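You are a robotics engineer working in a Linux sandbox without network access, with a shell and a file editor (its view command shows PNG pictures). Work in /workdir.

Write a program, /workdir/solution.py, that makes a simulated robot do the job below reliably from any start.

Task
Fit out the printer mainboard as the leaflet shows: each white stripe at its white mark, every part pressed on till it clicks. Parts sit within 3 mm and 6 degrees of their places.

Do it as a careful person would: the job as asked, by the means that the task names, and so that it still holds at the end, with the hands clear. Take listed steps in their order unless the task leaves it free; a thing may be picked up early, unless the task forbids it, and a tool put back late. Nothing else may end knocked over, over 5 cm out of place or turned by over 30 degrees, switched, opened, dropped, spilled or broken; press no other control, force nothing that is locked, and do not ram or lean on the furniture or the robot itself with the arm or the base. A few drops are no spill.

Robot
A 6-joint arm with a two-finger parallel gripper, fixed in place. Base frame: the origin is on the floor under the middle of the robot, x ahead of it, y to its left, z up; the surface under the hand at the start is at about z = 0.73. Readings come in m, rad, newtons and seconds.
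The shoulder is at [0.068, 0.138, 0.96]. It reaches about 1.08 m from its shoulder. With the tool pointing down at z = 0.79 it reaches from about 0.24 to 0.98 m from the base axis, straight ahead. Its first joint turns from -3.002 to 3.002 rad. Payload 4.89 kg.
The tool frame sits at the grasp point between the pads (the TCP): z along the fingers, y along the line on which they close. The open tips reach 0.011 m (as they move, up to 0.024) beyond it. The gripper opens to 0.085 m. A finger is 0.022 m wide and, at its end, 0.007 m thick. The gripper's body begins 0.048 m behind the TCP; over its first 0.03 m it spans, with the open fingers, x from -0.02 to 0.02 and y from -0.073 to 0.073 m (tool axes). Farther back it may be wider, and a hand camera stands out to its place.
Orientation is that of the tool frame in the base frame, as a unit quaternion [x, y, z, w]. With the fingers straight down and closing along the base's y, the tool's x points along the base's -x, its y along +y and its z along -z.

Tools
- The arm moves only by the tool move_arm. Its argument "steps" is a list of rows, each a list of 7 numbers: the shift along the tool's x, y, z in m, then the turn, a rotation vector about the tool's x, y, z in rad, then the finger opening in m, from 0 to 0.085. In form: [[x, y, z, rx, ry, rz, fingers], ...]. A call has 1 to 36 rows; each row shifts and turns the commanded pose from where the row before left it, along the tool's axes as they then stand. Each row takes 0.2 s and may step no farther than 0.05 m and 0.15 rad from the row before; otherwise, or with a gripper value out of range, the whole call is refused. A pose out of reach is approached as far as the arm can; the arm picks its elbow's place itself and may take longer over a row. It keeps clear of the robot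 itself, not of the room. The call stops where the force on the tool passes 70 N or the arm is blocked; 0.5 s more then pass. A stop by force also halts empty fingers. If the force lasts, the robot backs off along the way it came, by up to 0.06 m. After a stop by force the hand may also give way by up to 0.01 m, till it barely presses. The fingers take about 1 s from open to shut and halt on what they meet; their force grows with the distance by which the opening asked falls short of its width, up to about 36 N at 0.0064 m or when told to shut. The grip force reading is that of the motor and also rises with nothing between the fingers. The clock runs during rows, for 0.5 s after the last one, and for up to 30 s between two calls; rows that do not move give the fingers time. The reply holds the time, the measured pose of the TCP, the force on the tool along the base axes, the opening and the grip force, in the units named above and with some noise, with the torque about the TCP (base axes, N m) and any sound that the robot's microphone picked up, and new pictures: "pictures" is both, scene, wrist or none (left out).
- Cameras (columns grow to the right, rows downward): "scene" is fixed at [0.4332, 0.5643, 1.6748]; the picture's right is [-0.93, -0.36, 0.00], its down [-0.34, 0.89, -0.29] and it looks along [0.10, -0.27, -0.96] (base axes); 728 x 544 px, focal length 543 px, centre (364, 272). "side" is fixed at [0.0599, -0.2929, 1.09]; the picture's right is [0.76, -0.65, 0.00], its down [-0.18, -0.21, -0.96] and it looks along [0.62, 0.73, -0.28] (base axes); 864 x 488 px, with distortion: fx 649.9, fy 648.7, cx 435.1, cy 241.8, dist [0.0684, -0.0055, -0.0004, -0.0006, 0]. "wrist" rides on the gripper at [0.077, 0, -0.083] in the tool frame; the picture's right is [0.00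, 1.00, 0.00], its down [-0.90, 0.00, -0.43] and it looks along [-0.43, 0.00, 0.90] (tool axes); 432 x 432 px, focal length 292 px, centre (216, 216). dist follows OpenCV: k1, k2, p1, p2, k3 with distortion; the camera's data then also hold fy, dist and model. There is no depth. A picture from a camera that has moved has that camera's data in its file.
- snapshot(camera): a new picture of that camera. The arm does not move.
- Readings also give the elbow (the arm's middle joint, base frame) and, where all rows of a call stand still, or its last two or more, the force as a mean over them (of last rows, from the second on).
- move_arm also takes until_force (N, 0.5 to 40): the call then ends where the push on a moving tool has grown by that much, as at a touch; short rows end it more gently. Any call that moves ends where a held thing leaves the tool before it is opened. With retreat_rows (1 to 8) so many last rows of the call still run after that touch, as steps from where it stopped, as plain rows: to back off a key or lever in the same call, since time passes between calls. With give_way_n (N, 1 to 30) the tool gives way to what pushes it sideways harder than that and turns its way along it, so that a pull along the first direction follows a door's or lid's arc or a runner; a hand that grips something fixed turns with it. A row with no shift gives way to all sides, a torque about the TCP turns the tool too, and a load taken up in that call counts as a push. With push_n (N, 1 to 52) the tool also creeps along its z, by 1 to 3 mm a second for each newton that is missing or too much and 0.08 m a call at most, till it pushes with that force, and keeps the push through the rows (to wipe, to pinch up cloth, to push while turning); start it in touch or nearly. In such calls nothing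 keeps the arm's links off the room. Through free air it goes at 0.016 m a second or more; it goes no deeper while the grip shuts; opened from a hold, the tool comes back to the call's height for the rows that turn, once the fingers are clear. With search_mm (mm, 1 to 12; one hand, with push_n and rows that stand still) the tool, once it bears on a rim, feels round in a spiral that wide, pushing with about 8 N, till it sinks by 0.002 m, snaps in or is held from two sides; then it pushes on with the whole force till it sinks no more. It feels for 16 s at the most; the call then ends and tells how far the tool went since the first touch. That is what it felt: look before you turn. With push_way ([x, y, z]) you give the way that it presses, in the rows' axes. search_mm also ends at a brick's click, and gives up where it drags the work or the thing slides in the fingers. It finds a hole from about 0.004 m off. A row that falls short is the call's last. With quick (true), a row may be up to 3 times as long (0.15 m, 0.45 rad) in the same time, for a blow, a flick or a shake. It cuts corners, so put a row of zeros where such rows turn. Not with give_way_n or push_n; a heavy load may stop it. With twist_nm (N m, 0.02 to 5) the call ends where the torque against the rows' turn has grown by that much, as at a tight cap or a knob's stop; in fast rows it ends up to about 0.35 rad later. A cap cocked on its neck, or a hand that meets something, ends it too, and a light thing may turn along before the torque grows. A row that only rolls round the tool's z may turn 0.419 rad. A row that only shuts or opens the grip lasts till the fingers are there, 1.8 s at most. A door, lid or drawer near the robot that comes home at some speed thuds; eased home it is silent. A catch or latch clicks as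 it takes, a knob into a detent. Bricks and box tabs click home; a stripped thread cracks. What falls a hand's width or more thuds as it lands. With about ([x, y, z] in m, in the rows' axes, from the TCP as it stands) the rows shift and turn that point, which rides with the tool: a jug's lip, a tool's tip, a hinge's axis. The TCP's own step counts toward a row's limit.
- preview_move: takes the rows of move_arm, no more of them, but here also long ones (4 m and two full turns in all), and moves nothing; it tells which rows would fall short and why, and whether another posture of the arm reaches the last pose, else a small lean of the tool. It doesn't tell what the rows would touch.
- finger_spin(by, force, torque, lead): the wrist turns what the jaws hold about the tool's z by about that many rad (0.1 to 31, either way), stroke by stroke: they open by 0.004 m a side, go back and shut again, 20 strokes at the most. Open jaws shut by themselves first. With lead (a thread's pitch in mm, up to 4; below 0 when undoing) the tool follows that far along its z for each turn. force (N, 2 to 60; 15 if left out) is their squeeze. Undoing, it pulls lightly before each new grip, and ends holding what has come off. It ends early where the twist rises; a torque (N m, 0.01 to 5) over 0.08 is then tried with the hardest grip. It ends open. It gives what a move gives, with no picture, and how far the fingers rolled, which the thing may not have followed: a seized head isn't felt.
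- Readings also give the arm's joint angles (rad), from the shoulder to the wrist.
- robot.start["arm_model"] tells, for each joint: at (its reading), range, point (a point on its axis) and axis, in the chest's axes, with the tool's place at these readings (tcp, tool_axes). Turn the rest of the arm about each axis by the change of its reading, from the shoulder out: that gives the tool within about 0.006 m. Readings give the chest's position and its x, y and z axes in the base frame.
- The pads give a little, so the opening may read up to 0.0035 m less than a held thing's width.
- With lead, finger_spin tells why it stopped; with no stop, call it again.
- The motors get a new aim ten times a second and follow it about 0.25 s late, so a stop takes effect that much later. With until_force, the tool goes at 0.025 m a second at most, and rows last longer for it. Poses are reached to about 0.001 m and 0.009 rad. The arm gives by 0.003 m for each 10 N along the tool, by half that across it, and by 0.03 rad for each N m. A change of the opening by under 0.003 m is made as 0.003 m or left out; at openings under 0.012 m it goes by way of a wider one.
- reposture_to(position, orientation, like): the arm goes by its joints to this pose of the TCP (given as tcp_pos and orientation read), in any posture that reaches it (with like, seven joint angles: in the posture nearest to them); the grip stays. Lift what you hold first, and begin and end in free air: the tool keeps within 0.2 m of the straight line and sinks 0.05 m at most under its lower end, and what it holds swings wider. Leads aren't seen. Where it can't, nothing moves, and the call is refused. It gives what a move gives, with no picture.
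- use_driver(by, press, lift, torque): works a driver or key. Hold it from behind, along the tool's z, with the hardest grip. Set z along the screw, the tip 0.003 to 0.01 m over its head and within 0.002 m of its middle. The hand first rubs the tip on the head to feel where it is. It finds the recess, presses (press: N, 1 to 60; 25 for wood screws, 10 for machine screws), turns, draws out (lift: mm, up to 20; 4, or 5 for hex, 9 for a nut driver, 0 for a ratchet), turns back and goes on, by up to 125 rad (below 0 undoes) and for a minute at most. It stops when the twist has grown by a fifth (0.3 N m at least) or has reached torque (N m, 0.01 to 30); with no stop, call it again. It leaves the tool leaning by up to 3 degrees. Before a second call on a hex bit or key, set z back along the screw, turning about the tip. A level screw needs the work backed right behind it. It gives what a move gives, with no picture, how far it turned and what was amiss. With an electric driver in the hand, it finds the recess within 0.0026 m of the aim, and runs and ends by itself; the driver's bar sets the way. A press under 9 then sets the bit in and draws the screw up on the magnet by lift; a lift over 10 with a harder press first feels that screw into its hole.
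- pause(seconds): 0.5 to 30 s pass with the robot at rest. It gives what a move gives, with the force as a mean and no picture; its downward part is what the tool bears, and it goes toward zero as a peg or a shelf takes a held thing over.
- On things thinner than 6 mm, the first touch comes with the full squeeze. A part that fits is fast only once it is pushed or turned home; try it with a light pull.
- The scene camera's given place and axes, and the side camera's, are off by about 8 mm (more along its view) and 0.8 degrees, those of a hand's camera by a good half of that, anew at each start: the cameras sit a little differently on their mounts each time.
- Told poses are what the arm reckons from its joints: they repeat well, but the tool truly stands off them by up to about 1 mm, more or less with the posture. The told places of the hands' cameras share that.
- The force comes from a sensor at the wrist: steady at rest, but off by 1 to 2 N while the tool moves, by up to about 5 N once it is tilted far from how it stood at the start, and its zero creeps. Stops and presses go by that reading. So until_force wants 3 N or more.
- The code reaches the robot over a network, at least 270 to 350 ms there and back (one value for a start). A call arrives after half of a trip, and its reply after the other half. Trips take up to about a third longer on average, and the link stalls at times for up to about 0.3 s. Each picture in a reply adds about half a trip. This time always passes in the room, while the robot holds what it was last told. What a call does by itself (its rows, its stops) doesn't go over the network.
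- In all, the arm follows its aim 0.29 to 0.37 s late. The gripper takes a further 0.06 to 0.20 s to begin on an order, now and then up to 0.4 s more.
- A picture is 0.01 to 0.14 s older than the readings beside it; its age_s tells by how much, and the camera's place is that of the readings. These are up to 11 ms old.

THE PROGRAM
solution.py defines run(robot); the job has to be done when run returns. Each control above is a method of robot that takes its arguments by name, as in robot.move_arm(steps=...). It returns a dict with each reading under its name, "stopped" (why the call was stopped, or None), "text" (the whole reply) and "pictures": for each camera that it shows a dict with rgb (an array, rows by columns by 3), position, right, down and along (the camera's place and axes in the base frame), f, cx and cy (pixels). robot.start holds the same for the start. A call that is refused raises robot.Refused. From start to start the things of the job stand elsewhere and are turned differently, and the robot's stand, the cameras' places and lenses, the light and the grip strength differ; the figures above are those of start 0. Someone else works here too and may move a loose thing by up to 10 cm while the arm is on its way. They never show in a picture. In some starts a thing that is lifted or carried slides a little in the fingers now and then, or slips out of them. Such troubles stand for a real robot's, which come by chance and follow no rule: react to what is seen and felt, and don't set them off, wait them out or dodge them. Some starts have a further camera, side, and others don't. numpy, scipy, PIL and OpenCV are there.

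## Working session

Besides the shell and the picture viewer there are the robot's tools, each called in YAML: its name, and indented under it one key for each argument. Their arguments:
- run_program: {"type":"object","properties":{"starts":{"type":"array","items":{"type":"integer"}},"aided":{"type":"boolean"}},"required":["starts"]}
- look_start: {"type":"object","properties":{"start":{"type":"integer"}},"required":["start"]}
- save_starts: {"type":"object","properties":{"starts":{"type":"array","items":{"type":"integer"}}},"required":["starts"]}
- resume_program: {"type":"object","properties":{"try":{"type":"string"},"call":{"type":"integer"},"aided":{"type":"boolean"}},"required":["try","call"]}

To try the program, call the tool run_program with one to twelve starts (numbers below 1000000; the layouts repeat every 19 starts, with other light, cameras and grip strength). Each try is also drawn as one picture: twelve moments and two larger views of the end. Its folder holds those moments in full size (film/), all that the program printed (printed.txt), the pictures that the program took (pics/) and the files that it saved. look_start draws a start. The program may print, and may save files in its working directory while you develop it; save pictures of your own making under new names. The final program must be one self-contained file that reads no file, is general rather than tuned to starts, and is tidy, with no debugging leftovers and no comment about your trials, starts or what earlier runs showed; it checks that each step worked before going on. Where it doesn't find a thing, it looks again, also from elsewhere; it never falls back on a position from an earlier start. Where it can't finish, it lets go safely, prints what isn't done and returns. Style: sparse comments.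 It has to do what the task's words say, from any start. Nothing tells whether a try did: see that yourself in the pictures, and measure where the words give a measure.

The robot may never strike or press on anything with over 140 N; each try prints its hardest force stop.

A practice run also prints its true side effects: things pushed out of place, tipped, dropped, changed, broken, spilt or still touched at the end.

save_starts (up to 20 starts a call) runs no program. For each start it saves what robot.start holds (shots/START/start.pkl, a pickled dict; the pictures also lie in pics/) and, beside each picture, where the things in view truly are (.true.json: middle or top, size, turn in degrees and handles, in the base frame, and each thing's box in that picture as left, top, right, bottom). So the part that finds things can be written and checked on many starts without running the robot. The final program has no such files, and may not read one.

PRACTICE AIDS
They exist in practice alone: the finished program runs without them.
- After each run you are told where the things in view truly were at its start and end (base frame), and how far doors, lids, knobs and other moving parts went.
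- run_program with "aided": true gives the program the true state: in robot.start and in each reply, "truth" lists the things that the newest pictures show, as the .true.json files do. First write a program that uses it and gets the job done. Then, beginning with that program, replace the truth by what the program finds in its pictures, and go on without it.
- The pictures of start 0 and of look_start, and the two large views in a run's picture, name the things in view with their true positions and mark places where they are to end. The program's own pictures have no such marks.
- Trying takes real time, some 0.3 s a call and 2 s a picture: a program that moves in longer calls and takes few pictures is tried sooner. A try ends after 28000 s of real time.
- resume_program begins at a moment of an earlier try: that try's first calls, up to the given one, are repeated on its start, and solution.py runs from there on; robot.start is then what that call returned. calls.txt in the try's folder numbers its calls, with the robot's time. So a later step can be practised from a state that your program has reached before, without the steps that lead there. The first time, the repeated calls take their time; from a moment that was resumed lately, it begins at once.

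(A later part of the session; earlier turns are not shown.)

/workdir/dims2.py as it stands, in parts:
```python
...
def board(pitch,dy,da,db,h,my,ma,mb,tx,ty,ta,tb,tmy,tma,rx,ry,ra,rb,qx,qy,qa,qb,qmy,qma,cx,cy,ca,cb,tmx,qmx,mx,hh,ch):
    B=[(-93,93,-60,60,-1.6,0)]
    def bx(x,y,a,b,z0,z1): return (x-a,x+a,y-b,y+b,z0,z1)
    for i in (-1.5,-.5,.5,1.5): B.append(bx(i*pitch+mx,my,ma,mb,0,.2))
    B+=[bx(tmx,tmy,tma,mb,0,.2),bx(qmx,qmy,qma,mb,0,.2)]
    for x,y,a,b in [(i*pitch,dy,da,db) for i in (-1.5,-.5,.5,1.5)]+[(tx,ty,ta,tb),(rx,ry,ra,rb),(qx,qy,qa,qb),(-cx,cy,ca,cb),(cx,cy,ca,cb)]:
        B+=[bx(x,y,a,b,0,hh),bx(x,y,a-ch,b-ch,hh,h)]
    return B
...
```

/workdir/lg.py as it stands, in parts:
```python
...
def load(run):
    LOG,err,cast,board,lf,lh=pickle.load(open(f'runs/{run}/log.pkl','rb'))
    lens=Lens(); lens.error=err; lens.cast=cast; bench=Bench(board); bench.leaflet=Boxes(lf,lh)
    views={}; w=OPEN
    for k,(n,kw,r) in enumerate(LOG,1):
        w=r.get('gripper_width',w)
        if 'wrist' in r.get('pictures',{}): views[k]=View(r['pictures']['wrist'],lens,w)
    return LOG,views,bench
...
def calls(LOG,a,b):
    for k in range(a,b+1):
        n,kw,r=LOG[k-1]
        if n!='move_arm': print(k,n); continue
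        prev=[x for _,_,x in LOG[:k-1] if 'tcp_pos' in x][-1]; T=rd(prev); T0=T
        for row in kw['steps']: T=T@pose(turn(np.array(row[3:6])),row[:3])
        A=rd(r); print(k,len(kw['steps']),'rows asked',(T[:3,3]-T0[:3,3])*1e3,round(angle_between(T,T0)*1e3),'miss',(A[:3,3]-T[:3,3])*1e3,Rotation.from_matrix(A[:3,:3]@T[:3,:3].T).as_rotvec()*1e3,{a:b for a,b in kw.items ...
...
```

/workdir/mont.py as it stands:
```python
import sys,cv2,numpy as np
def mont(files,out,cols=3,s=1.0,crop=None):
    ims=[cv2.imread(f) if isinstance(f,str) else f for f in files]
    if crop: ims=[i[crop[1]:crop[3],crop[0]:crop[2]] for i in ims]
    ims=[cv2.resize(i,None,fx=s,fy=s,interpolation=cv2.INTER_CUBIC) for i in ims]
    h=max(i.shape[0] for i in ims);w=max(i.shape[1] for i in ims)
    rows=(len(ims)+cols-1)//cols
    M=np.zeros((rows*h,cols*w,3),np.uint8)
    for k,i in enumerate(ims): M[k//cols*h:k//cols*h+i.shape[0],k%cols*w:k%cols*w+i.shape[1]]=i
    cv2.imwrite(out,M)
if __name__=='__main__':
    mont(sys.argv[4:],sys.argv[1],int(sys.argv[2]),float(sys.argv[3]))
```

```bash
cd /workdir; cat src/d_arm.py src/e_bench.py
```

```text
# ---------------------------------------------------------------- the arm

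UPPER_ARM, FOREARM, SIDEWAYS, WRIST_LINK, WRIST_TO_TCP = 0.425, 0.392, 0.134, 0.1, 0.242
SHOULDER = np.array([0.06, 0, 0.96])
LINK_RADIUS, BODY_MARGIN = 0.055, 4 * MM


def posture(tools):
    """For each tool pose: whether the arm reaches it, its heading minus the wrist's roll, and points along its last links."""
    tools = np.reshape(tools, (-1, 4, 4))
    x, z = tools[:, :3, 0], tools[:, :3, 2]
    wrist = tools[:, :3, 3] - WRIST_TO_TCP * z - SHOULDER
    pan = np.arctan2(wrist[:, 1], wrist[:, 0]) - np.arcsin(np.minimum(SIDEWAYS / norm(wrist[:, :2]), 1))
    out = np.c_[np.cos(pan), np.sin(pan), 0 * pan]
    side = np.cross(Z, out)
    link = unit(np.cross(side, z))
    bend = wrist + WRIST_LINK * link - SIDEWAYS * side
    flex = np.arccos(np.clip((norm(bend) ** 2 - UPPER_ARM ** 2 - FOREARM ** 2) / (2 * UPPER_ARM * FOREARM), -1, 1))
    lean = np.arctan2((bend * out).sum(1), bend[:, 2]) - np.arctan2(FOREARM * np.sin(flex), UPPER_ARM + FOREARM * np.cos(flex))
    nod = lean + flex - np.arctan2(link[:, 2], -(link * out).sum(1))
    roll = np.arctan2((np.cross(link, x) * z).sum(1), (link * x).sum(1))
    reached = (flex > 0.45) & (flex < 2.6) & (nod > 0.6) & (nod < 3.3) & (abs(roll) < 2.85) & (abs((z * side).sum(1)) < 0.9)
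    elbow = UPPER_ARM * (out * np.sin(lean)[:, None] + Z * np.cos(lean)[:, None])
    points = [bend + (elbow - bend) * t for t in (0.15, 0.3, 0.5)] + [bend + side * t for t in (0, 0.07, 0.15)]
    points += [wrist, wrist - 0.02 * link, wrist + 0.05 * z]
    return reached, pan - roll, np.stack(points, 1) + SHOULDER


def clearance(tools, opening, obstacles, closing_to=None, load=Boxes()):
    """The room that fingers, hand, arm and load have at each tool pose; negative where the pose cannot be taken."""
    reached, _, links = posture(tools)
    room = np.minimum((fingers(opening, closing_to) + load).gaps(tools, obstacles).min(1),
                      hand_body(opening).gaps(tools, obstacles).min(1) - BODY_MARGIN)
    room = np.minimum(room, obstacles.distance(links).reshape(links.shape[:2]).min(1) - LINK_RADIUS)
    return np.where(reached, room, -1.0)


def tilt(T):
    """Angle between a part's z and the vertical."""
    return np.arccos(np.clip(T[..., 2, 2], -1, 1))


def lean(tools):
    """Angle between the fingers and straight down."""
    return np.pi - tilt(tools)


def glide(start, goal, step=0.045, step_angle=0.135):
    """Poses on a straight way to the goal, rolling the way that keeps the wrist within its range."""
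    ends = []
    for T in (start, goal):
        slant = swing(-Z, T[:3, 2])
        level = turn(-slant) @ T[:3, :3] @ DOWN
        rough = posture(T)[1][0]
        yaw = rough + (np.arctan2(level[1, 0], level[0, 0]) - rough + np.pi) % (2 * np.pi) - np.pi
        ends.append(np.r_[T[:3, 3], slant, yaw])
    change = ends[1] - ends[0]
    count = int(max(norm(change[:3]) / step, (norm(change[3:6]) + abs(change[6])) / step_angle)) + 1
    way = ends[0] + change * np.arange(1, count + 1)[:, None] / count
    return pose(turn(way[:, 3:6]) @ turn(way[:, 6:] * Z) @ DOWN, way[:, :3])


def aiming(point, distance, yaw, pitch=0.0):
    """The tool pose at which the wrist camera looks at a point."""
    rot = turn(yaw * Z) @ turn(pitch * Y) @ DOWN
    return pose(rot, point - rot @ apply(CAMERA, distance * Z))


def raised(T, height):
    return shift(height * Z) @ T


class Arm:
    def __init__(self, robot):
        self.robot, self.lens, self.opening = robot, Lens(), OPEN
        self.bias = np.zeros(3)
        self.note(robot.start)

    def note(self, reply):
        """Takes in a reply. The camera's told place is the finer reading of the tool's pose."""
        self.reply, self.width, self.view = reply, reply['gripper_width'], None
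        self.tool = pose(Rotation.from_quat(reply['orientation']).as_matrix(), reply['tcp_pos'] + self.bias)
        if 'wrist' in reply.get('pictures', {}):
            self.view = View(reply['pictures']['wrist'], self.lens, self.width)
            self.tool, self.bias = self.view.tool, self.view.tool[:3, 3] - reply['tcp_pos']
        return reply

    def follow(self, poses, hold=0, picture=False, **options):
        """Moves through the poses. Returns why it stopped short, or None."""
        steps = inv(np.r_[[self.tool], poses[:-1]]) @ poses
        rows = np.c_[steps[:, :3, 3], Rotation.from_matrix(steps[:, :3, :3]).as_rotvec(), [self.opening] * len(steps)].tolist()
        rows += [[0.0] * 6 + [self.opening]] * hold
        while rows:
            batch, rows = rows[:36], rows[36:]
            shot = 'wrist' if picture and not rows else 'none'
            if self.note(self.robot.move_arm(steps=batch, pictures=shot, **options))['stopped']:
                return self.reply['stopped']
        return None

    def go(self, goal, step=0.045, **options):
        return self.follow(glide(self.tool, goal, step), **options)

    def settle(self, goal, picture=False):
        """Goes to a pose in free air and corrects what is left."""
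        for _ in range(3):
            stopped = self.go(goal, 0.02, hold=2)
            if stopped:
                raise Trouble(f'the arm stopped: {stopped}')
            if norm(self.tool[:3, 3] - goal[:3, 3]) < 0.5 * MM and angle_between(self.tool, goal) < 0.006:
                break
        return self.look() if picture else None

    def look(self):
        self.view = View(self.robot.snapshot(camera='wrist')['pictures']['wrist'], self.lens, self.width)
        self.tool = self.view.tool
        return self.view

    def grip(self, opening):
        self.opening = float(np.clip(opening, 0, OPEN))
        self.note(self.robot.move_arm(steps=[[0.0] * 6 + [self.opening]]))


# ---------------------------------------------------------------- what lies on the bench

KEY_COLOURS = {DRIVER: ('blue', 'black'), RELAY: ('blue',), TERMINAL: ('orange',), RADIO: ('red', 'black'), BRIDGE: ('yellow',)}
ROUGH_BOARD_HEIGHT = 0.747


def blobs(mask, least):
    """The pixels (column, row) of each connected patch of a mask."""
    count, labels, stats, _ = cv2.connectedComponentsWithStats(mask.astype(np.uint8))
    return [np.argwhere(labels == k)[:, ::-1] for k in range(1, count) if stats[k, cv2.CC_STAT_AREA] >= least]


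def opened(mask, size):
    disc = cv2.getStructuringElement(cv2.MORPH_ELLIPSE, (size, size))
    return cv2.morphologyEx(mask.astype(np.uint8), cv2.MORPH_OPEN, disc, borderValue=0) > 0


def find_board(view):
    """The mainboard's pose if the picture shows it, else None."""
    green = cv2.morphologyEx((view.colour['green'] > 0.5).astype(np.uint8), cv2.MORPH_CLOSE, np.ones((3, 3)))
    fits = []
    for pixels in blobs(opened(green, 3), 800):
        flat = view.on_plane(pixels, ROUGH_BOARD_HEIGHT)[:, :2]
        middle, size, angle = cv2.minAreaRect(flat.astype(np.float32))
        if 0.14 < max(size) < 0.23 and 0.085 < min(size) < 0.15:
            yaw = np.radians(angle + 90 * (size[0] < size[1]))
            fits += [fit_board(pose(turn(a * Z), (*middle, ROUGH_BOARD_HEIGHT)), view)[0] for a in (yaw, yaw + np.pi)]
    scores = [match(MAINBOARD, T, [view]) for T in fits]
    return fits[np.argmax(scores)] if fits and max(scores) > 0.4 else None


def matched_points(a, b):
    """Points in space from the features that two pictures share."""
    sift = cv2.SIFT_create(contrastThreshold=0.02)
    (keys_a, notes_a), (keys_b, notes_b) = [
        sift.detectAndCompute(v.rgb.mean(2).astype(np.uint8), (~v.hidden).astype(np.uint8)) for v in (a, b)]
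    if len(keys_a) < 2 or len(keys_b) < 2:
        return np.zeros((0, 3))
    pairs = [m for m, n in cv2.BFMatcher().knnMatch(notes_a, notes_b, k=2) if m.distance < 0.8 * n.distance]
    u = unit(a.rays(np.reshape([keys_a[m.queryIdx].pt for m in pairs], (-1, 2))))
    v = unit(b.rays(np.reshape([keys_b[m.trainIdx].pt for m in pairs], (-1, 2))))
    base, normal = b.T[:3, 3] - a.T[:3, 3], np.cross(u, v)
    ranges = (np.cross(base, v) * normal).sum(1) / np.maximum(norm(normal) ** 2, 1e-9)
    keep = (abs(unit(normal) @ base) < 2 * MM) & (ranges > 0.08) & (ranges < 0.8)
    return (a.T[:3, 3] + u * ranges[:, None])[keep]


def find_leaflet(views, table):
    """The sloping sheet as a slab with its stand behind it, or None."""
    points = np.vstack([matched_points(a, b) for a, b in zip(views, views[1:])])
    points = points[points[:, 2] > table + 0.02]
    if len(points) < 30:
        return None
    triples = points[np.random.default_rng(0).integers(len(points), size=(400, 3))]
    normals = unit(np.cross(triples[:, 1] - triples[:, 0], triples[:, 2] - triples[:, 0]))
    near = abs(np.einsum('nij,nj->ni', points - triples[:, :1], normals)) < 3 * MM
    near &= ((abs(normals[:, 2]) < 0.9) & (norm(normals) > 0.5))[:, None]
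    points = points[near[near.sum(1).argmax()]]
    if len(points) < 25:
        return None
    middle = points.mean(0)
    front = np.linalg.svd(points - middle, full_matrices=False)[2][2]
    front *= np.sign(front @ (views[0].T[:3, 3] - middle))
    across = unit(np.cross(Z, front))
    frame = pose(np.c_[across, np.cross(front, across), front], middle)
    flat = apply(inv(frame), points)
    low, high = flat.min(0), flat.max(0)
    low[1] = (table - middle[2]) / frame[2, 1]
    for end, way in ((low, -1), (high, 1)):
        for x in end[0] + way * np.arange(0, 0.08, 2 * MM):
            line = apply(frame, np.linspace((x, low[1], 0), (x, high[1], 0), 24))
            paper = [v.colour['metal'][tuple(v.project(p).round().astype(int)[::-1])] for v in views for p in line if v.sees(p)]
            if paper and np.mean(paper) > 0.65:
                end[0] = x
    low[2], high[1:] = -0.15, (high[1] + 0.08, 0)
    return Boxes(frame @ shift((low + high) / 2), (high - low) / 2)


class Part:
    def __init__(self, shape, T, view=None):
        self.shape, self.T, self.sure = shape, T, False
        self.eye, self.evidence = self.middle + Z, 0.0
        if view:
            self.eye, self.evidence = view.T[:3, 3], agreement(shape, T, [view])[0][0] * view.pixel_area(self.middle)

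    @property
    def middle(self):
        return self.shape.middle(self.T)

    @property
    def solids(self):
        return self.shape.solids.at(self.T)

    def shown_in(self, view):
        return view.sees(self.middle, min(0.7 * self.shape.radius, 15 * MM))

    def overlaps(self, other):
        """Whether the other part takes this one's room, or stood where this one was sighted."""
        hidden = not self.sure and other.solids.grown(2 * MM).cast(self.eye, self.middle)[0][0] < 1
        return hidden or self.shape.solids.gaps(self.T, other.solids).min() < -5 * MM


class Bench:
    def __init__(self, board):
        self.board, self.leaflet, self.cloths = board, Boxes(), Boxes()
        self.sightings, self.loose, self.fitted = [], [], []

    @property
    def ground(self):
        return (TABLE + SPARES + MAINBOARD.solids).at(self.board)

    @property
    def mounted(self):
        return sum((part.solids for part in self.fitted), Boxes())

    def things(self, but=None):
        """All that stands on the table and the spares board, with margins."""
        loose = [part.solids.grown(1.5 * MM if part.sure else 5 * MM) for part in self.loose if part is not but]
        return sum(loose, MAINBOARD.solids.at(self.board) + self.mounted + self.leaflet.grown((10 * MM, 0, 2 * MM)) + self.cloths)

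    def obstacles(self, but=None):
        return (TABLE + SPARES).at(self.board) + self.things(but)

    def floor(self, point):
        """Height of the table, the spares board or the mainboard under a point."""
        top = point + Z
        return top[2] - 2 * self.ground[:3].cast(top, point - Z)[0][0]

    def on_floor(self, view, pixel, height):
        rough = view.on_plane(pixel, self.board[2, 3] + SPARES_TOP + height)
        return view.on_plane(pixel, self.floor(rough) + height)

    def sketch(self, shape, point, view):
        """The likeliest way in which a part of this shape lies near a point, from one picture."""
        poses = shift((*point[:2], self.floor(point))) @ lying(shape, 18)
        swivel = min(4 * MM / shape.radius, 0.15)
        poses, scores = climb(shape, poses, [view], np.array([7 * MM, 7 * MM, 0, 0, 0, max(swivel, 0.1)]), 4, 2, 12)
        poses, _ = distinct(shape, poses, scores, 6, 0.5)
        poses, scores = climb(shape, poses, [view], np.array([3 * MM, 3 * MM, 0, swivel, swivel, swivel]), 6, 0.7)
        return Part(shape, poses[scores.argmax()], view)

    def seeds(self, view, colour, free):
        scale = view.pixel_area(view.on_plane(view.mid, self.board[2, 3]))
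        mask = opened((view.colour[colour] > 0.55) & free, 5 if colour == 'black' else 2)
        patches = blobs(mask, (120 if colour == 'black' else 25) * MM ** 2 / scale)
        points = [self.on_floor(view, pixels.mean(0), 22 * MM if colour == 'yellow' else 11 * MM) for pixels in patches]
        if colour == 'yellow':
            ends = list(points)
            points += [(a + b) / 2 for a, b in itertools.combinations(ends, 2) if 0.07 < norm(a - b) < 0.2]
            for point, pixels in zip(ends, patches):
                along = np.linalg.svd(view.on_plane(pixels, point[2]) - point, full_matrices=False)[2][0]
                points += [point + along * 55 * MM, point - along * 55 * MM]
        return [point for point in points if SPARES.at(self.board).distance(point)[0] < 0.2]

    def spot_cloths(self, view):
        table = self.board[2, 3] + TABLE_TOP
        scale, in_front = view.pixel_area(view.on_plane(view.mid, table)) ** 0.5, ~view.mask(self.leaflet)
        for colour, width in (('pink', 15 * MM), ('straw', 40 * MM)):
            tinted = (view.colour[colour] > 0.5) & in_front
            cores = opened(tinted, int(width / scale) | 1)
            for pixels in blobs(tinted, 100):
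                if cores[pixels[:, 1], pixels[:, 0]].any():
                    flat = np.r_[view.on_plane(pixels, table + 0.02), view.on_plane(pixels, table + 0.04)][:, :2]
                    middle, size, angle = cv2.minAreaRect(flat.astype(np.float32))
                    yield Boxes(pose(turn(np.radians(angle) * Z), (*middle, table)), (size[0] / 2, size[1] / 2, 0.065)), pixels

    def scan(self, view):
        """Brings the list of loose parts up to date with a picture."""
        free = ~view.hidden & ~view.mask(self.leaflet + self.mounted.grown(2 * MM))
        for box, pixels in self.spot_cloths(view):
            free[pixels[:, 1], pixels[:, 0]] = False
            if self.cloths.distance(box.corners()[0]).max() > 0.02:
                self.cloths += box
        known = []
        for part in self.sightings:
            score = match(part.shape, part.T, [view]) if part.shown_in(view) else 1.0
            part.sure &= score > 0.25
            if score > -0.25:
                known.append(part)
        fresh = []
        for colour in ('yellow', 'orange', 'red', 'blue', 'black'):
            if colour == 'black':
                free &= ~view.mask(MAINBOARD.solids.at(self.board).grown(2 * MM))
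                free &= ~view.mask(sum((part.solids for part in known + fresh), Boxes()).grown(3 * MM))
            for point in self.seeds(view, colour, free):
                found = [self.sketch(shape, point, view) for shape, keys in KEY_COLOURS.items() if colour in keys]
                fresh += [part for part in found if part.shown_in(view) and match(part.shape, part.T, [view]) > 0.2]
        self.sightings = known + fresh
        self.sort_out()

    def sort_out(self):
        """Picks the loose parts from the sightings, first as many of each kind as the leaflet lists."""
        self.sightings.sort(key=lambda part: (part.sure, part.evidence), reverse=True)
        self.loose = []
        for listed_only in (True, False):
            for part in self.sightings:
                others = self.loose + self.fitted
                wanted = sum(shape is part.shape for shape, _, _ in PLACES) > sum(p.shape is part.shape for p in others)
                if (wanted or not listed_only) and not any(part is other or part.overlaps(other) for other in others):
                    self.loose.append(part)
        self.sightings = [part for part in self.sightings if part in self.loose or not any(
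            other.shape is part.shape and part.overlaps(other) for other in self.loose)]

    def forget(self, part):
        self.sightings = [other for other in self.sightings if other is not part and not other.overlaps(part)]
        self.sort_out()

    def confirm(self, part, T, views):
        """Takes in the measured pose of a part, and measures its neighbours in the same pictures."""
        part.T, part.sure = T, True
        self.settle(part, views)
        for other in self.loose:
            near = other.solids.distance(part.middle)[0] < part.shape.radius + 0.04
            if near and not other.sure and sum(other.shown_in(view) for view in views) > 1:
                T, score, _ = search(other.shape, other.middle, views, self.ground)
                if score > 0.6 and not Part(other.shape, T).overlaps(part):
                    other.T, other.sure = T, True
        self.sort_out()

    def settle(self, part, views):
        """Sets a part that lies nearly flat exactly on its face."""
        shape, T = part.shape, part.T
        for rest in shape.rests:
            level = nudged(T, np.r_[0, 0, 0, swing(T[:3, :3] @ rest[2, :3], Z)], shape.centre)
            corners = apply(level, shape.corners)
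            drop = corners[:, 2].min() - self.floor(part.middle)
            if angle_between(level, T) < np.radians(5) and abs(drop) < 3 * MM:
                leeway = (0.01, 0.01, 0.02 * MM, 1e-4, 1e-4, 0.3)
                part.T, _ = fit_edges(shape, raised(level, -drop), views, leeway, reaches=(3, 2, 1.5))
                return
```

```bash
cd /workdir; cat src/f_plan.py src/g_job.py
```

```text
# ---------------------------------------------------------------- choosing a grasp

HOVER, LEAST_ROOM, STEEPEST = 0.07, 1.2 * MM, np.radians(56)
PLAY, RELEASE_PLAY = (12 * MM, 7 * MM), 6 * MM
HALF_TURN = pose(turn(np.pi * Z))


@dataclass
class Grasp:
    tool: np.ndarray  # in the part's frame
    width: float
    merit: float
    play: float = PLAY[0]


def turns_left(T):
    """How many times a part has to be turned over before it can be taken from above."""
    return int(tilt(T) > np.radians(50)) + int(tilt(T) > np.radians(135))


def headroom(shape, T, tools, width):
    """Heights of the fingers and of the rest of the hand over the part's lowest point."""
    up = tools[:, :3].transpose(0, 2, 1) @ T[2, :3]
    floor = (shape.corners @ T[2, :3]).min()
    return [(up[:, :3] @ boxes.corners().reshape(-1, 3).T).min(1) + up[:, 3] - floor
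            for boxes in (fingers(width + PLAY[0], width), hand_body(width + PLAY[0]))]


def pinches(shape, box, axis, downs, steepest):
    """Tool poses that close on a box along one of its axes, with the area and the middle of the touch."""
    middle, half = shape.solids.frames[box, :3, 3], shape.solids.halves[box]
    y, a, b = np.roll(np.eye(3), -axis, 0)
    face = np.array([i * a + j * b for i in np.arange(-half @ a + MM / 4, half @ a, MM / 2)
                     for j in np.arange(-half @ b + MM / 4, half @ b, MM / 2)])
    for angle in np.radians(np.arange(0, 360, 5)):
        z = np.cos(angle) * a + np.sin(angle) * b
        if all(z @ down > np.cos(limit) for down, limit in zip(downs, steepest)):
            x = np.cross(y, z)
            sideways, deep = np.arange(-24, 25, 1.5) * MM, np.arange((face @ z).min() + 3 * MM, (face @ z).max() + 4 * MM, MM / 2)
            across = (abs(face @ x - sideways[:, None]) < PAD_HALF_WIDTH) * 1.0
            along = (abs(face @ z - deep[:, None] + PAD_LENGTH / 2) < PAD_LENGTH / 2).T * 1.0
            count = across @ along
            touch = np.stack([(across * face[:, k]) @ along for k in range(3)], -1) / np.maximum(count, 1)[..., None]
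            places = middle + sideways[:, None, None] * x + (deep[:, None] - tip(2 * half[axis])) * z
            yield pose(np.c_[x, y, z], places.reshape(-1, 3)), count.ravel() * (MM / 2) ** 2, middle + touch.reshape(-1, 3)


def grasps(shape, T, rest, pressing):
    """Grasps that suit a part both as it lies and when set down like `rest` on level ground, the best first."""
    found = []
    for box, axis in itertools.product(range(shape.grips), range(3)):
        width = 2 * shape.solids.halves[box, axis]
        others = shape.solids[np.arange(len(shape.solids)) != box]
        sets = list(pinches(shape, box, axis, (-T[2, :3], -rest[2, :3]), (STEEPEST, 0.01 if pressing else STEEPEST)))
        if not sets:
            continue
        tools, area, touch = map(np.concatenate, zip(*sets))
        enough = area > (50 if pressing else 18) * MM ** 2
        tools, area, touch = np.r_[tools[enough], tools[enough] @ HALF_TURN], np.tile(area[enough], 2), np.tile(touch[enough], (2, 1))
        tips, body = np.minimum(headroom(shape, T, tools, width), headroom(shape, rest, tools, width))
        slant = np.maximum(lean(T @ tools), lean(rest @ tools))
        lever = norm((touch - shape.centre)[:, :2] if pressing else touch - shape.centre)
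        centred = abs(((touch - tools[:, :3, 3]) * tools[:, :3, 0]).sum(1))
        merit = (np.sqrt(np.minimum(area / ((120 if pressing else 70) * MM ** 2), 1)) - lever / 0.08 - centred / 0.06 - 0.3 * slant
                 - 1.2 * np.maximum(slant - np.pi / 4, 0)
                 + 0.5 * np.minimum(tips / (5 * MM if pressing else 3 * MM), 1) + 0.3 * np.minimum(body / (12 * MM), 1))
        keep = np.flatnonzero((tips > LEAST_ROOM) & (body > BODY_MARGIN + LEAST_ROOM))
        keep = keep[fingers(width + PLAY[0], width).gaps(tools[keep], others).min(1) > 0.8 * MM]
        found += [Grasp(tools[k], width, merit[k]) for k in keep]
    return sorted(found, key=lambda grasp: -grasp.merit)


def backed_off(tools, distance):
    """The tool drawn back as nearly straight up as the gap between its fingers allows."""
    closing = tools[..., :3, 1]
    return shift(unit(Z - closing * closing[..., 2:]) * distance) @ tools


def room_at(tools, width, play, obstacles, own=Boxes()):
    """The least clearance at each tool pose and on the way to it."""
    room = clearance(tools, width + play, obstacles, width)
    for distance in (4 * MM, 9 * MM, 16 * MM, 25 * MM, 40 * MM, HOVER):
        still = room > 0
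        if still.any():
            room[still] = np.minimum(room[still], clearance(backed_off(tools[still], distance), width + play, obstacles + own))
    return room


def workable(candidates, T, obstacles, own=Boxes(), plays=PLAY, count=60):
    """The best of the grasps that have room on a part at T, rated anew by that room."""
    found = []
    for first in range(0, len(candidates), 600):
        for width in {grasp.width for grasp in candidates[first:first + 600]}:
            group = [grasp for grasp in candidates[first:first + 600] if grasp.width == width]
            for play in plays:
                room = room_at(T @ np.array([grasp.tool for grasp in group]), width, play, obstacles, own)
                found += [Grasp(grasp.tool, width, grasp.merit + 0.3 * min(r / (2.5 * MM), 1) + 15 * play, min(play, grasp.play + 1))
                          for grasp, r in zip(group, room) if r > LEAST_ROOM]
                group = [grasp for grasp, r in zip(group, room) if r <= LEAST_ROOM]
                if not group:
                    break
        if len(found) >= count:
            break
    return sorted(found, key=lambda grasp: -grasp.merit)


def plan_fitting(bench, part, seat):
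    """A grasp that takes the part from where it lies straight to its seat, with that seat; or None."""
    shape, obstacles, options = part.shape, bench.obstacles(part), []
    candidates = grasps(shape, part.T, np.eye(4), pressing=True)
    for end in (seat, seat @ HALF_TURN) if shape.symmetric else (seat,):
        for grasp in workable(workable(candidates, end, obstacles, plays=(RELEASE_PLAY + MM,), count=300), part.T, obstacles, part.solids):
            awkward = sum(abs(posture(T @ grasp.tool)[1][0]) for T in (end, end, part.T))
            options.append((grasp.merit - 0.02 * awkward, grasp, end))
    return max(options, key=lambda option: option[0])[1:] if options else None


def free_places(bench, part, rest):
    """Poses on the spares board with the part lying like `rest`, the roomiest first."""
    things = bench.things(part)
    spots = np.array([(x, y, SPARES_TOP) for x in np.arange(-0.25, 0.251, 0.02) for y in np.arange(-0.07, 0.121, 0.019)])
    poses = (bench.board @ shift(spots)[:, None] @ pose(turn(np.arange(12)[:, None] * np.pi / 6 * Z)) @ rest).reshape(-1, 4, 4)
    corners = (poses[:, None, :3, :3] @ part.shape.corners[..., None])[..., 0] + poses[:, None, :3, 3]
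    inside = (SPARES.halves[0] - abs(SPARES.at(bench.board).local(corners)))[:, 0, :2].reshape(len(poses), -1).min(1)
    room = part.shape.solids.gaps(poses, things, 0.05).min(1)
    merit = room + 0.5 * np.minimum(inside, 0.03) - 0.05 * norm(poses[:, :3, 3] - part.middle)
    order = np.argsort(-merit)
    return poses[order[(room[order] > 15 * MM) & (inside[order] > 12 * MM)]]


def next_grasps(shape, rest):
    """Some good ways to go on with a part that lies like `rest`."""
    left = turns_left(rest)
    ends = [T for T in shape.rests if turns_left(T) == max(left - 1, 0)]
    best = sorted((grasp for end in ends for grasp in grasps(shape, rest, end, not left)), key=lambda grasp: -grasp.merit)
    return [grasp for grasp in best[:200:10] if grasp.merit > best[0].merit - 0.15]


def plan_turning(bench, part, least_merit):
    """A grasp and a free place that leave the part nearer to upright, or at least easier to get at; or None."""
    shape, obstacles = part.shape, bench.obstacles(part)
    for left in range(turns_left(part.T) + 1):
        for rest, options in sorted(((rest, workable(grasps(shape, part.T, rest, False), part.T, obstacles, part.solids))
                                     for rest in shape.rests if turns_left(rest) == left and abs(tilt(rest) - 2.2) > 0.3),
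                                    key=lambda pair: -pair[1][0].merit if pair[1] else 0):
            options = [grasp for grasp in options[:24:4] if grasp.merit > least_merit]
            places, onward = (free_places(bench, part, rest)[:700], next_grasps(shape, rest)) if options else ([], [])
            for grasp, batch in itertools.product(options, np.array_split(places, 1 + len(places) // 70)):
                tools = batch @ grasp.tool
                ways = sum((clearance(batch @ g.tool, g.width + PLAY[0], obstacles) > LEAST_ROOM for g in onward), np.zeros(len(batch)))
                good = (ways > 0) & (room_at(tools, grasp.width, PLAY[0], obstacles) > LEAST_ROOM)
                if good.any():
                    ease = 0.05 * ways - 0.3 * abs(posture(tools)[1]) - np.arange(len(batch)) / 100
                    return grasp, batch[np.where(good, ease, -np.inf).argmax()]
    return None


# ---------------------------------------------------------------- the job

LOOKOUTS = [(0.52, 0.26, 1.05), (0.62, 0.3, 1.1), (0.55, -0.05, 1.08), (0.45, 0.55, 1.08), (0.5, -0.35, 1.08)]
BOARD_VIEWS = [(0.26, 0, 0), (0.24, -75, 0), (0.22, 20, -22), (0.22, 20, 18), (0.24, 115, 0)]
CLOSE_UPS = [(-55, 0), (55, 0), (0, -22), (125, -18), (-125, -18)]
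SURVEY = [(0.26, 0.05), (0, 0.05), (-0.26, 0.05), (-0.26, -0.12), (0, -0.12), (0.26, -0.12)]
TRANSIT_HEIGHT, PRESS = 0.045, 32


class Job:
    def __init__(self, robot):
        self.arm, self.bench = Arm(robot), None
        self.part = self.held = None

    # Moving about

    def load(self):
        return self.part.shape.solids.at(self.held) if self.part else Boxes()

    def overhead(self):
        """Obstacles for moves across the bench; they keep above all that may lie on it."""
        blanket = Boxes.from_mm([block(0, 0, 2000, 2000, -100, TRANSIT_HEIGHT / MM)]).at(self.bench.board)
        return blanket + self.bench.leaflet.grown(8 * MM) + self.bench.cloths.grown(8 * MM)

    def travel(self, goal, picture=False):
        arm, obstacles = self.arm, self.overhead()
        ends = np.array([arm.tool, goal])
        least = min(0, clearance(ends, arm.opening, obstacles, load=self.load()).min() - MM)
        for back, rise in itertools.product((0, 0.08, 0.16), (0, 0.03, 0.07, 0.13, 0.2)):
            vias = shift(rise * Z - back * unit(ends[:, :3, 3] * (1, 1, 0))) @ ends
            stops = [ends[0], *(vias if back or rise else ()), goal]
            path = np.concatenate([glide(a, b) for a, b in zip(stops, stops[1:])])
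            if clearance(path, arm.opening, obstacles, load=self.load()).min() > max(least, -0.04):
                stopped = arm.follow(path, hold=2 * picture, picture=picture)
                if stopped:
                    raise Trouble(f'the arm stopped on its way: {stopped}')
                return arm.view
        raise Trouble('no free way for the arm')

    def look_at(self, point, distance, yaw=0.0, pitch=0.0):
        """A picture of a point, from as near to the wanted side as there is room."""
        self.arm.opening = OPEN
        sides = sorted(itertools.product(np.radians(np.arange(-150, 151, 15)), np.radians((0, -10, 10, 22)), (0, 0.03, 0.07)),
                       key=lambda side: abs(side[0]) + 2 * abs(side[1]) + 15 * side[2])
        tools = np.array([aiming(point, distance + more, yaw + a, pitch + b) for a, b, more in sides])
        free = np.flatnonzero(clearance(tools, OPEN, self.overhead()) > 2 * MM)
        if not len(free):
            raise Trouble('no place to look from')
        return self.travel(tools[free[0]], picture=True)

    def withdraw(self):
        """Straight up from wherever the fingers are."""
        missing = self.bench.board[2, 3] + 0.075 - self.arm.tool[2, 3]
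        if missing > 0:
            self.arm.go(backed_off(self.arm.tool, min(missing, 15 * MM)), 5 * MM)
            self.arm.go(backed_off(self.arm.tool, max(missing - 15 * MM, MM)), 0.02)

    # Finding things

    def set_up(self):
        """Finds the mainboard, calibrates the wrist camera on it and measures the leaflet's stand."""
        arm = self.arm
        for place in LOOKOUTS:
            arm.go(pose(DOWN, place), hold=2, picture=True)
            board = find_board(arm.view)
            if board is not None:
                break
        else:
            raise Trouble('the mainboard was not found')
        self.bench = Bench(board)
        around = arm.view.mask(SPARES.at(board)) & ~arm.view.mask(MAINBOARD.solids.at(board)) & ~arm.view.hidden
        grey = np.median(arm.view.rgb[around], 0)
        arm.lens.cast = grey / grey.mean()
        fits = []
        for distance, yaw, pitch in BOARD_VIEWS * 2:
            view = self.look_at(board[:3, 3], distance, *np.radians((yaw, pitch)))
            T, support = fit_board(fits[0][1] if fits else board, view)
            if support > 0.4:
                fits.append((view, T))
            if len(fits) == len(BOARD_VIEWS):
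                break
        else:
            raise Trouble('the camera could not be calibrated on the mainboard')
        board = self.bench.board = calibrate(arm.lens, fits[0][1], fits)[0]
        views = []
        for x, y, z in ((-0.04, -0.03, 0.27), (0.08, -0.03, 0.27), (0.16, -0.06, 0.3), (-0.12, -0.08, 0.3)):
            views.append(self.travel(pose(turn(-0.4 * Y) @ DOWN, apply(board, (x, y, z))), picture=True))
            leaflet = find_leaflet(views, board[2, 3] + TABLE_TOP) if len(views) > 1 else None
            if leaflet:
                self.bench.leaflet = leaflet
                return
        raise Trouble('the leaflet could not be made out')

    def survey(self, yaw=0.0, spread=1.0):
        for x, y in SURVEY:
            self.bench.scan(self.look_at(apply(self.bench.board, (x * spread, (y + 0.07) * spread, 0)), 0.35, yaw))

    def candidate(self, shape, shunned):
        """A loose part of this shape; looks over the bench again, also from other sides, when none is known."""
        for again in ((0.0, 1.0), (1.2, 1.0), (-1.2, 1.3), None):
            parts = [part for part in self.bench.loose if part.shape is shape][:self.missing(shape)]
            if parts:
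                return min(parts, key=lambda part: (sum(norm(part.middle - spot) < 0.015 for spot in shunned), turns_left(part.T)))
            if again:
                self.survey(*again)
        raise Trouble(f'no {shape.name} was found')

    def missing(self, shape):
        return sum(kind is shape for kind, _, _ in PLACES) - sum(part.shape is shape for part in self.bench.fitted)

    def examine(self, part, overview=True):
        """Measures the part's pose from close by, and that of its neighbours."""
        bench, shape = self.bench, part.shape
        heading = 0.6 * np.arctan2(part.middle[1], part.middle[0])
        if overview:
            bench.scan(self.look_at(part.middle, 0.3, heading))
            alike = [other for other in bench.loose if other.shape is shape]
            if not alike:
                raise Trouble(f'the {shape.name} is no longer there')
            part = min(alike, key=lambda other: norm(other.middle - part.middle))
        first = np.sign(heading - posture(self.arm.tool)[1][0]) or 1
        views = []
        for yaw, pitch in np.radians(CLOSE_UPS):
            views.append(self.look_at(part.middle, 0.16 + 0.6 * shape.radius, heading + first * yaw, pitch))
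            if len(views) > 1:
                if match(shape, part.T, views[-1:]) < -0.6:
                    break
                T, score, lead = search(shape, part.middle, views, bench.ground, bench.mounted)
                if score > 0.6 and (lead > 0.08 or len(views) > 3):
                    bench.confirm(part, T, views)
                    return part
        bench.forget(part)
        bench.scan(self.look_at(part.middle, 0.3, heading))
        raise Trouble(f'the {shape.name} is not where it was seen')

    # Handling

    def descend(self, goal, slow, force):
        """Goes to a pose, the last stretch slowly, unless it meets something. Returns the distance left."""
        way = self.arm.tool[:3, 3] - goal[:3, 3]
        stopped = norm(way) > slow + MM and self.arm.go(shift(unit(way) * slow) @ goal, 4 * MM, until_force=max(force, 6))
        if not stopped:
            self.arm.go(goal, MM, until_force=force)
        return (self.arm.tool[:3, 3] - goal[:3, 3]) @ unit(way)

    def take(self, part, grasp):
        arm, shape = self.arm, part.shape
        arm.opening = grasp.width + grasp.play
        self.travel(backed_off(part.T @ grasp.tool, HOVER))
        above = backed_off(part.T @ grasp.tool, 26 * MM)
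        if self.descend(above, 0, 6) > 3 * MM:
            raise Trouble(f'something is in the way over the {shape.name}')
        view = arm.settle(above, picture=True)
        leeway = (2 * MM, 2 * MM, 0.05 * MM, 1e-3, 1e-3, 0.03)
        T, support = fit_edges(shape, part.T, [view], leeway, reaches=(4, 3, 2, 1.5))
        if support < 0.25 or match(shape, T, [view]) < 0.15 or norm(shape.middle(T) - part.middle) > 3 * MM:
            part.sure = False
            raise Trouble(f'the {shape.name} is no longer where it was')
        part.T = T
        if self.descend(T @ grasp.tool, 4 * MM, 4) > 2 * MM:
            part.sure = False
            raise Trouble(f'the fingers met something at the {shape.name}')
        held = inv(arm.tool) @ T
        arm.grip(grasp.width - 10 * MM)
        self.part, self.held, self.grasp = part, nudged(held, np.r_[0, -shape.middle(held)[1] + shape.middle(inv(grasp.tool))[1], 0, 0, 0, 0], shape.centre), grasp
        self.bench.forget(part)
        self.check_grip()
        self.withdraw()
        self.check_grip()

    def check_grip(self):
        if not -4.5 * MM < self.arm.width - self.grasp.width < 1.5 * MM:
            raise Trouble(f'the {self.part.shape.name} is not properly in the fingers')

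    def look_in_hand(self, view):
        """Measures where the part sits between the fingers."""
        self.check_grip()
        shape, axes = self.part.shape, view.tool[:3, :3]
        T, support = fit_edges(shape, view.tool @ self.held, [view], (2 * MM, 0.3 * MM, 0.1 * MM, 1e-3, 0.03, 1e-3), axes, reaches=(4, 3, 2, 1.5))
        self.held = inv(view.tool) @ T

    def release(self, play):
        self.arm.grip(self.grasp.width + play)
        part, part.T = self.part, self.arm.tool @ self.held
        self.part = None
        self.withdraw()
        return part

    def set_down(self, place):
        self.travel(raised(place @ inv(self.held), HOVER))
        self.look_in_hand(self.arm.settle(raised(place @ inv(self.held), HOVER - 0.02), picture=True))
        self.descend(raised(place @ inv(self.held), -3 * MM), 7 * MM, 3)
        part = self.release(PLAY[0])
        part.sure = False
        self.bench.sightings.append(part)
        self.bench.sort_out()
        return part

    def press_on(self, seat):
        arm, bench = self.arm, self.bench
        self.travel(raised(seat @ inv(self.held), HOVER))
        view = arm.settle(raised(seat @ inv(self.held), HOVER - 0.03), picture=True)
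        self.look_in_hand(view)
        board, support = fit_edges(MAINBOARD, bench.board, [view], (2 * MM, 2 * MM, 0.05 * MM, 1e-4, 1e-4, 0.01),
                                   cover=bench.mounted + self.load().at(view.tool))
        seat = board @ inv(bench.board) @ seat
        goal = seat @ inv(self.held)
        arm.go(raised(goal, HEADER_HEIGHT + 4 * MM), 4 * MM, until_force=6)
        arm.settle(raised(goal, HEADER_HEIGHT + 3 * MM), picture=True)
        self.descend(raised(goal, -MM), 20 * MM, 4)
        arm.follow(arm.tool[None], hold=10, push_n=PRESS)
        arm.look()
        bench.fitted.append(self.release(RELEASE_PLAY + MM))

    def fit(self, shape, x, y):
        seat, shunned, part = self.bench.board @ shift((x * MM, y * MM, 0)), [], None
        for _ in range(5):
            try:
                part = self.examine(part or self.candidate(shape, shunned), overview=not part)
                plan = plan_fitting(self.bench, part, seat)
                if plan:
                    self.take(part, plan[0])
                    self.press_on(plan[1])
                    return True
                plan = plan_turning(self.bench, part, 1.3) or plan_turning(self.bench, part, 0)
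                if not plan:
                    shunned.append(part.middle)
                    raise Trouble(f'no room to take the {shape.name}')
                self.take(part, plan[0])
                part = self.set_down(plan[1])
            except Trouble as trouble:
                print(trouble)
                if self.part:
                    self.release(PLAY[0])
                self.withdraw()
                part = None
        return False


def run(robot):
    job = Job(robot)
    job.set_up()
    job.survey()
    for shape, x, y in PLACES:
        job.fit(shape, x, y)
    job.look_at(job.bench.board[:3, 3], 0.25)
```

```bash
cd /workdir; cat src/z_dev.py build.py lg.py dbg.py
```

```text
import pickle, time, traceback, re
np.set_printoptions(precision=1, suppress=True, linewidth=200)
LOG = []; STATE = {'truth': [], 't': 0, 'off': np.zeros(3), 'n': 0}
def boxmid(sh, T): return apply(T, (sh.corners.max(0) + sh.corners.min(0)) / 2)
def versus(shape, T):
    c = boxmid(shape, T) - STATE['off']
    ts = [t for t in STATE['truth'] if t['name'] == shape.name]
    if not ts: return 't%.0f' % np.degrees(tilt(T))
    t = min(ts, key=lambda t: norm(t['centre'] - c))
    return 'err %s t%.0f/%s yaw %.0f/%s' % ((c - t['centre']) * 1e3, np.degrees(tilt(T)), t['tilt'], np.degrees(np.arctan2(T[1, 0], T[0, 0])), t['yaw'])
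class Spy:
    def __init__(s, robot): s.robot, s.start = robot, robot.start
    def __getattr__(s, name):
        def call(**kw):
            r = getattr(s.robot, name)(**kw); STATE['n'] += 1
            LOG.append((name, kw, r))
            if r.get('pictures') and 'truth' in r: STATE['truth'] = r['truth']
            STATE['t'] = r.get('time_s', STATE['t'])
            extra = [l for l in r['text'].split('\n') if not re.match(r'(time_s|tcp_pos|orientation|force|mean force|moment|gripper_width|finger_force|joint|elbow|chest|picture|wrist|truth)', l)]
            if extra and name != 'snapshot' and STATE.get('verbose', 1): print('      [%d] %s F%s' % (STATE['n'], ' | '.join(extra).replace('; the commanded pose now lies on the row\'s line, as far along as the tool got', '').replace('the force on the tool changed by as much as was asked', 'touch')[:260], r.get('force')))
            return r
        return call
def wrap(owner, name, after):
    f = getattr(owner, name) if owner else globals()[name]
    def g(*a, **k):
        r = f(*a, **k)
        try:
            msg = after(r, *a, **k)
            if msg: print('%4.0fs #%d %s: %s' % (STATE['t'], STATE['n'], name, msg))
        except Exception: traceback.print_exc()
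        return r
    if owner: setattr(owner, name, g)
    else: globals()[name] = g
def _setup(r, job):
    t = [t for _, _, r in LOG for t in r.get('truth', []) if t['name'] == 'printer mainboard']
    if t: STATE['off'] = job.bench.board[:3, 3] - t[0]['centre']
    STATE['job'] = job
    return 'board %s off %s lens %s' % (job.bench.board[:3, 3] * 1e3, STATE['off'] * 1e3, job.arm.lens.error[:3, 3] * 1e3)
def _g(g, T, E): return 'w%.0f play%.0f m%.2f lean %.0f->%.0f tip %s' % (g.width * 1e3, g.play * 1e3, g.merit, np.degrees(lean(T @ g.tool)), np.degrees(lean(E @ g.tool)), apply(g.tool, tip(g.width) * Z) * 1e3)
wrap(Job, 'set_up', _setup)
wrap(Job, 'survey', lambda r, job, *a: ' '.join('%s%s' % (p.shape.name[:3], (p.middle[:2] * 1e3).astype(int)) for p in job.bench.loose))
wrap(Job, 'examine', lambda r, job, *a, **k: '%s %s %s' % (r.shape.name, (r.middle * 1e3).astype(int), versus(r.shape, r.T)))
wrap(None, 'plan_fitting', lambda r, b, p, s: r and _g(r[0], p.T, r[1]))
wrap(None, 'plan_turning', lambda r, b, p, s: r and _g(r[0], p.T, r[1]) + ' to t%.0f' % np.degrees(tilt(r[1])))
wrap(Job, 'descend', lambda r, job, goal, slow, f: slow and 'left %.1f' % (r * 1e3))
wrap(Job, 'take', lambda r, job, p, g: 'width %.1f' % ((job.arm.width - g.width) * 1e3))
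wrap(Job, 'look_in_hand', lambda r, job, v, *a: 'moved %s %.1fdeg %s' % ((job.part.shape.middle(job.held) - job.part.shape.middle(inv(job.grasp.tool))) * 1e3, np.degrees(angle_between(job.held, inv(job.grasp.tool))), versus(job.part.shape, v.tool @ job.held)))
wrap(Job, 'release', lambda r, job, *a: 'at %s' % (apply(inv(job.bench.board), r.T[:3, 3]) * 1e3))
wrap(Arm, 'follow', lambda r, arm, *a, **k: 'push_n' in k and 'height %s F %s' % (apply(inv(STATE['job'].bench.board), (arm.tool @ STATE['job'].held)[:3, 3]) * 1e3, arm.reply['force']))
_run = run
def run(robot):
    t = time.time()
    try: _run(Spy(robot))
    except Exception: traceback.print_exc(file=__import__('sys').stdout)
    job = STATE.get('job')
    if job:
        for t_ in STATE['truth']:
            if t_['name'] in [s.name for s in KEY_COLOURS]: print(t_['name'][:4], apply(inv(job.bench.board), t_['centre'] + STATE['off']) * 1e3, t_['yaw'], t_['tilt'], end='; ')
        for _, _, r in LOG:
            for p in r.get('pictures', {}).values(): p['rgb'] = np.asarray(p['rgb'])
        pickle.dump((LOG, job.arm.lens.error, job.arm.lens.cast, job.bench.board, job.bench.leaflet.frames, job.bench.leaflet.halves), open('log.pkl', 'wb'))
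    print('\n' + ' ' * 2500 + 'cpu %.0f wall %.0f' % (time.process_time(), time.time() - t))
import glob,sys
parts=[open(f).read() for f in sorted(glob.glob('/workdir/src/[a-y]_*.py'))]
src=''.join(parts).rstrip()+'\n'
open('/workdir/sol.py','w').write(src)
if 'dev' in sys.argv: open('/workdir/solution.py','w').write(src+'\n\n'+open('/workdir/src/z_dev.py').read())
if 'final' in sys.argv: open('/workdir/solution.py','w').write(src)
import pickle
from dbg import *
np.set_printoptions(precision=1,suppress=True,linewidth=220)
def load(run):
    LOG,err,cast,board,lf,lh=pickle.load(open(f'runs/{run}/log.pkl','rb'))
    lens=Lens(); lens.error=err; lens.cast=cast; bench=Bench(board); bench.leaflet=Boxes(lf,lh)
    views={}; w=OPEN
    for k,(n,kw,r) in enumerate(LOG,1):
        w=r.get('gripper_width',w)
        if 'wrist' in r.get('pictures',{}): views[k]=View(r['pictures']['wrist'],lens,w)
    return LOG,views,bench
def rd(r): return pose(Rotation.from_quat(r['orientation']).as_matrix(),r['tcp_pos'])
def calls(LOG,a,b):
    for k in range(a,b+1):
        n,kw,r=LOG[k-1]
        if n!='move_arm': print(k,n); continue
        prev=[x for _,_,x in LOG[:k-1] if 'tcp_pos' in x][-1]; T=rd(prev); T0=T
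        for row in kw['steps']: T=T@pose(turn(np.array(row[3:6])),row[:3])
        A=rd(r); print(k,len(kw['steps']),'rows asked',(T[:3,3]-T0[:3,3])*1e3,round(angle_between(T,T0)*1e3),'miss',(A[:3,3]-T[:3,3])*1e3,Rotation.from_matrix(A[:3,:3]@T[:3,:3].T).as_rotvec()*1e3,{a:b for a,b in kw.items() if a not in('steps','pictures')},'t',r['time_s'],'w',r['gripper_width'],'F',r['force'],'STOP' if r['stopped'] else '')
def bgr(v): return np.clip(v.rgb[...,::-1],0,255).astype(np.uint8)
from sol import *
import sol
from mont import mont
def overlay(shape,T,v,s=3,half=55):
    im=cv2.resize(np.clip(v.rgb[...,::-1]*1.3,0,255).astype(np.uint8),None,fx=s,fy=s,interpolation=cv2.INTER_CUBIC)
    P,_=shape.edges; W=apply(T,P); eye=v.T[:3,3]
    k=(1-shape.looks.at(T).cast(eye,W)[0])*norm(W-eye)<1e-4
    for u in v.project(W[k]): cv2.circle(im,tuple(np.round(u*s+(s-1)/2).astype(int).tolist()),1,(0,255,255) if shape is not BRIDGE else (255,0,255),-1)
    c=np.clip(v.project(shape.middle(T)),half,v.size-half)
    x,y=((c-half)*s).astype(int)
    return im[y:y+2*half*s,x:x+2*half*s]
SH={s.name:s for s in (DRIVER,TERMINAL,RADIO,RELAY,BRIDGE)}
def boxmid(sh,T): return apply(T,(sh.corners.max(0)+sh.corners.min(0))/2)
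def tilt(T): return np.degrees(np.arccos(np.clip(T[2,2],-1,1)))
```

```bash
cd /workdir; python3 build.py; cat > /tmp/a.py <<'E'
from lg import *
LOG,views,bench=load('006_start1')
ks=[k for k,(n,kw,r) in enumerate(LOG,1) if 'push_n' in kw]
print(ks)
for k in (ks[0],ks[-1]):
    calls(LOG,k-2,k+4)
    for j in range(k-1,k+5):
        r=LOG[j-1][2]
        if 'tcp_pos' in r: print(j,(r['tcp_pos'][2]-bench.board[2,3])*1e3, r.get('moment'))
    print(LOG[k-1][2]['text'][:900]); print(LOG[k-1][2].keys())
E
PYTHONPATH=. python3 /tmp/a.py; grep -n "left the tool" -B6 -A6 runs/006_start0/printed.txt | cut -c1-220
```

```text
1-  32s #8 set_up: board [614.1 279.3 747.2] off [ 1.1 -0.7  0.2] lens [-1.5 -2.1  5.5]
2-  53s #14 survey: fan[730 279] bed[729 419] rad[554  16] ste[712 466] ter[588 493] ste[707 536] ste[543 582] ste[616 550]
3-  65s #17 examine: stepper driver [711 467 747] err [0.4 0.3 0.5] t90/90 yaw -148/38.0
4-  65s #17 plan_turning: w23 play12 m2.23 lean 0->0 tip [-5.2  0.   4.8] to t90
5-  86s #26 descend: left 0.2
6-  91s #29 take: width -0.2
7:      [30] stopped in row 4: the held thing left the tool; the commanded pose is now the measured one F[0.3, 0.0, 0.0]
8:the arm stopped on its way: stopped in row 4: the held thing left the tool; the commanded pose is now the measured one
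9-  94s #31 release: at [-189.    66.4   61.4]
10- 105s #34 examine: stepper driver [707 535 747] err [-0.   0.7  0.5] t90/90 yaw -18/-78.0
11- 105s #34 plan_turning: w13 play12 m1.50 lean 45->45 tip [ 5.5  3.  14.3] to t0
12- 128s #43 descend: left 0.1
13- 133s #46 take: width 0.1
14- 143s #51 look_in_hand: moved [ 0.6 -0.1  0. ] 0.4deg err [-1.3  1.1  0.4] t0/3 yaw 149/150.0
--
88- 708s #280 plan_turning: w13 play12 m1.55 lean 45->45 tip [-3.3  3.  16.3] to t0
89-the stepper driver is no longer where it was
90- 736s #290 examine: terminal block [587 494 748] err [0.1 0.3 0.5] t0/0 yaw 71/71.0
91- 736s #290 plan_fitting: w34 play12 m2.68 lean 0->0 tip [ 0.   0.  11.3]
92- 760s #299 descend: left 0.5
93- 765s #302 take: width -0.2
94:      [303] stopped in row 7: the held thing left the tool; the commanded pose is now the measured one F[-0.3, 0.3, -0.2]
95:the arm stopped on its way: stopped in row 7: the held thing left the tool; the commanded pose is now the measured one
96- 769s #304 release: at [-167.9  -29.3   48.7]
97- 790s #310 survey: bed[728 419] ste[659 488] fan[729 278] rad[554  16] ter[587 462] ste[544 584]
98- 802s #313 examine: terminal block [586 463 748] err [0.5 0.4 0.5] t0/0 yaw 39/39.0
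99- 802s #313 plan_fitting: w34 play12 m2.68 lean 0->0 tip [ 0.   0.  11.3]
100- 818s #320 descend: left 0.4
101- 823s #323 take: width -0.2Traceback (most recent call last):
  File "/tmp/a.py", line 1, in <module>
    from lg import *
  File "/workdir/lg.py", line 2, in <module>
    from dbg import *
  File "/workdir/dbg.py", line 1, in <module>
    from sol import *
  File "/workdir/sol.py", line 6, in <module>
    import cv2
ModuleNotFoundError: No module named 'cv2'
```

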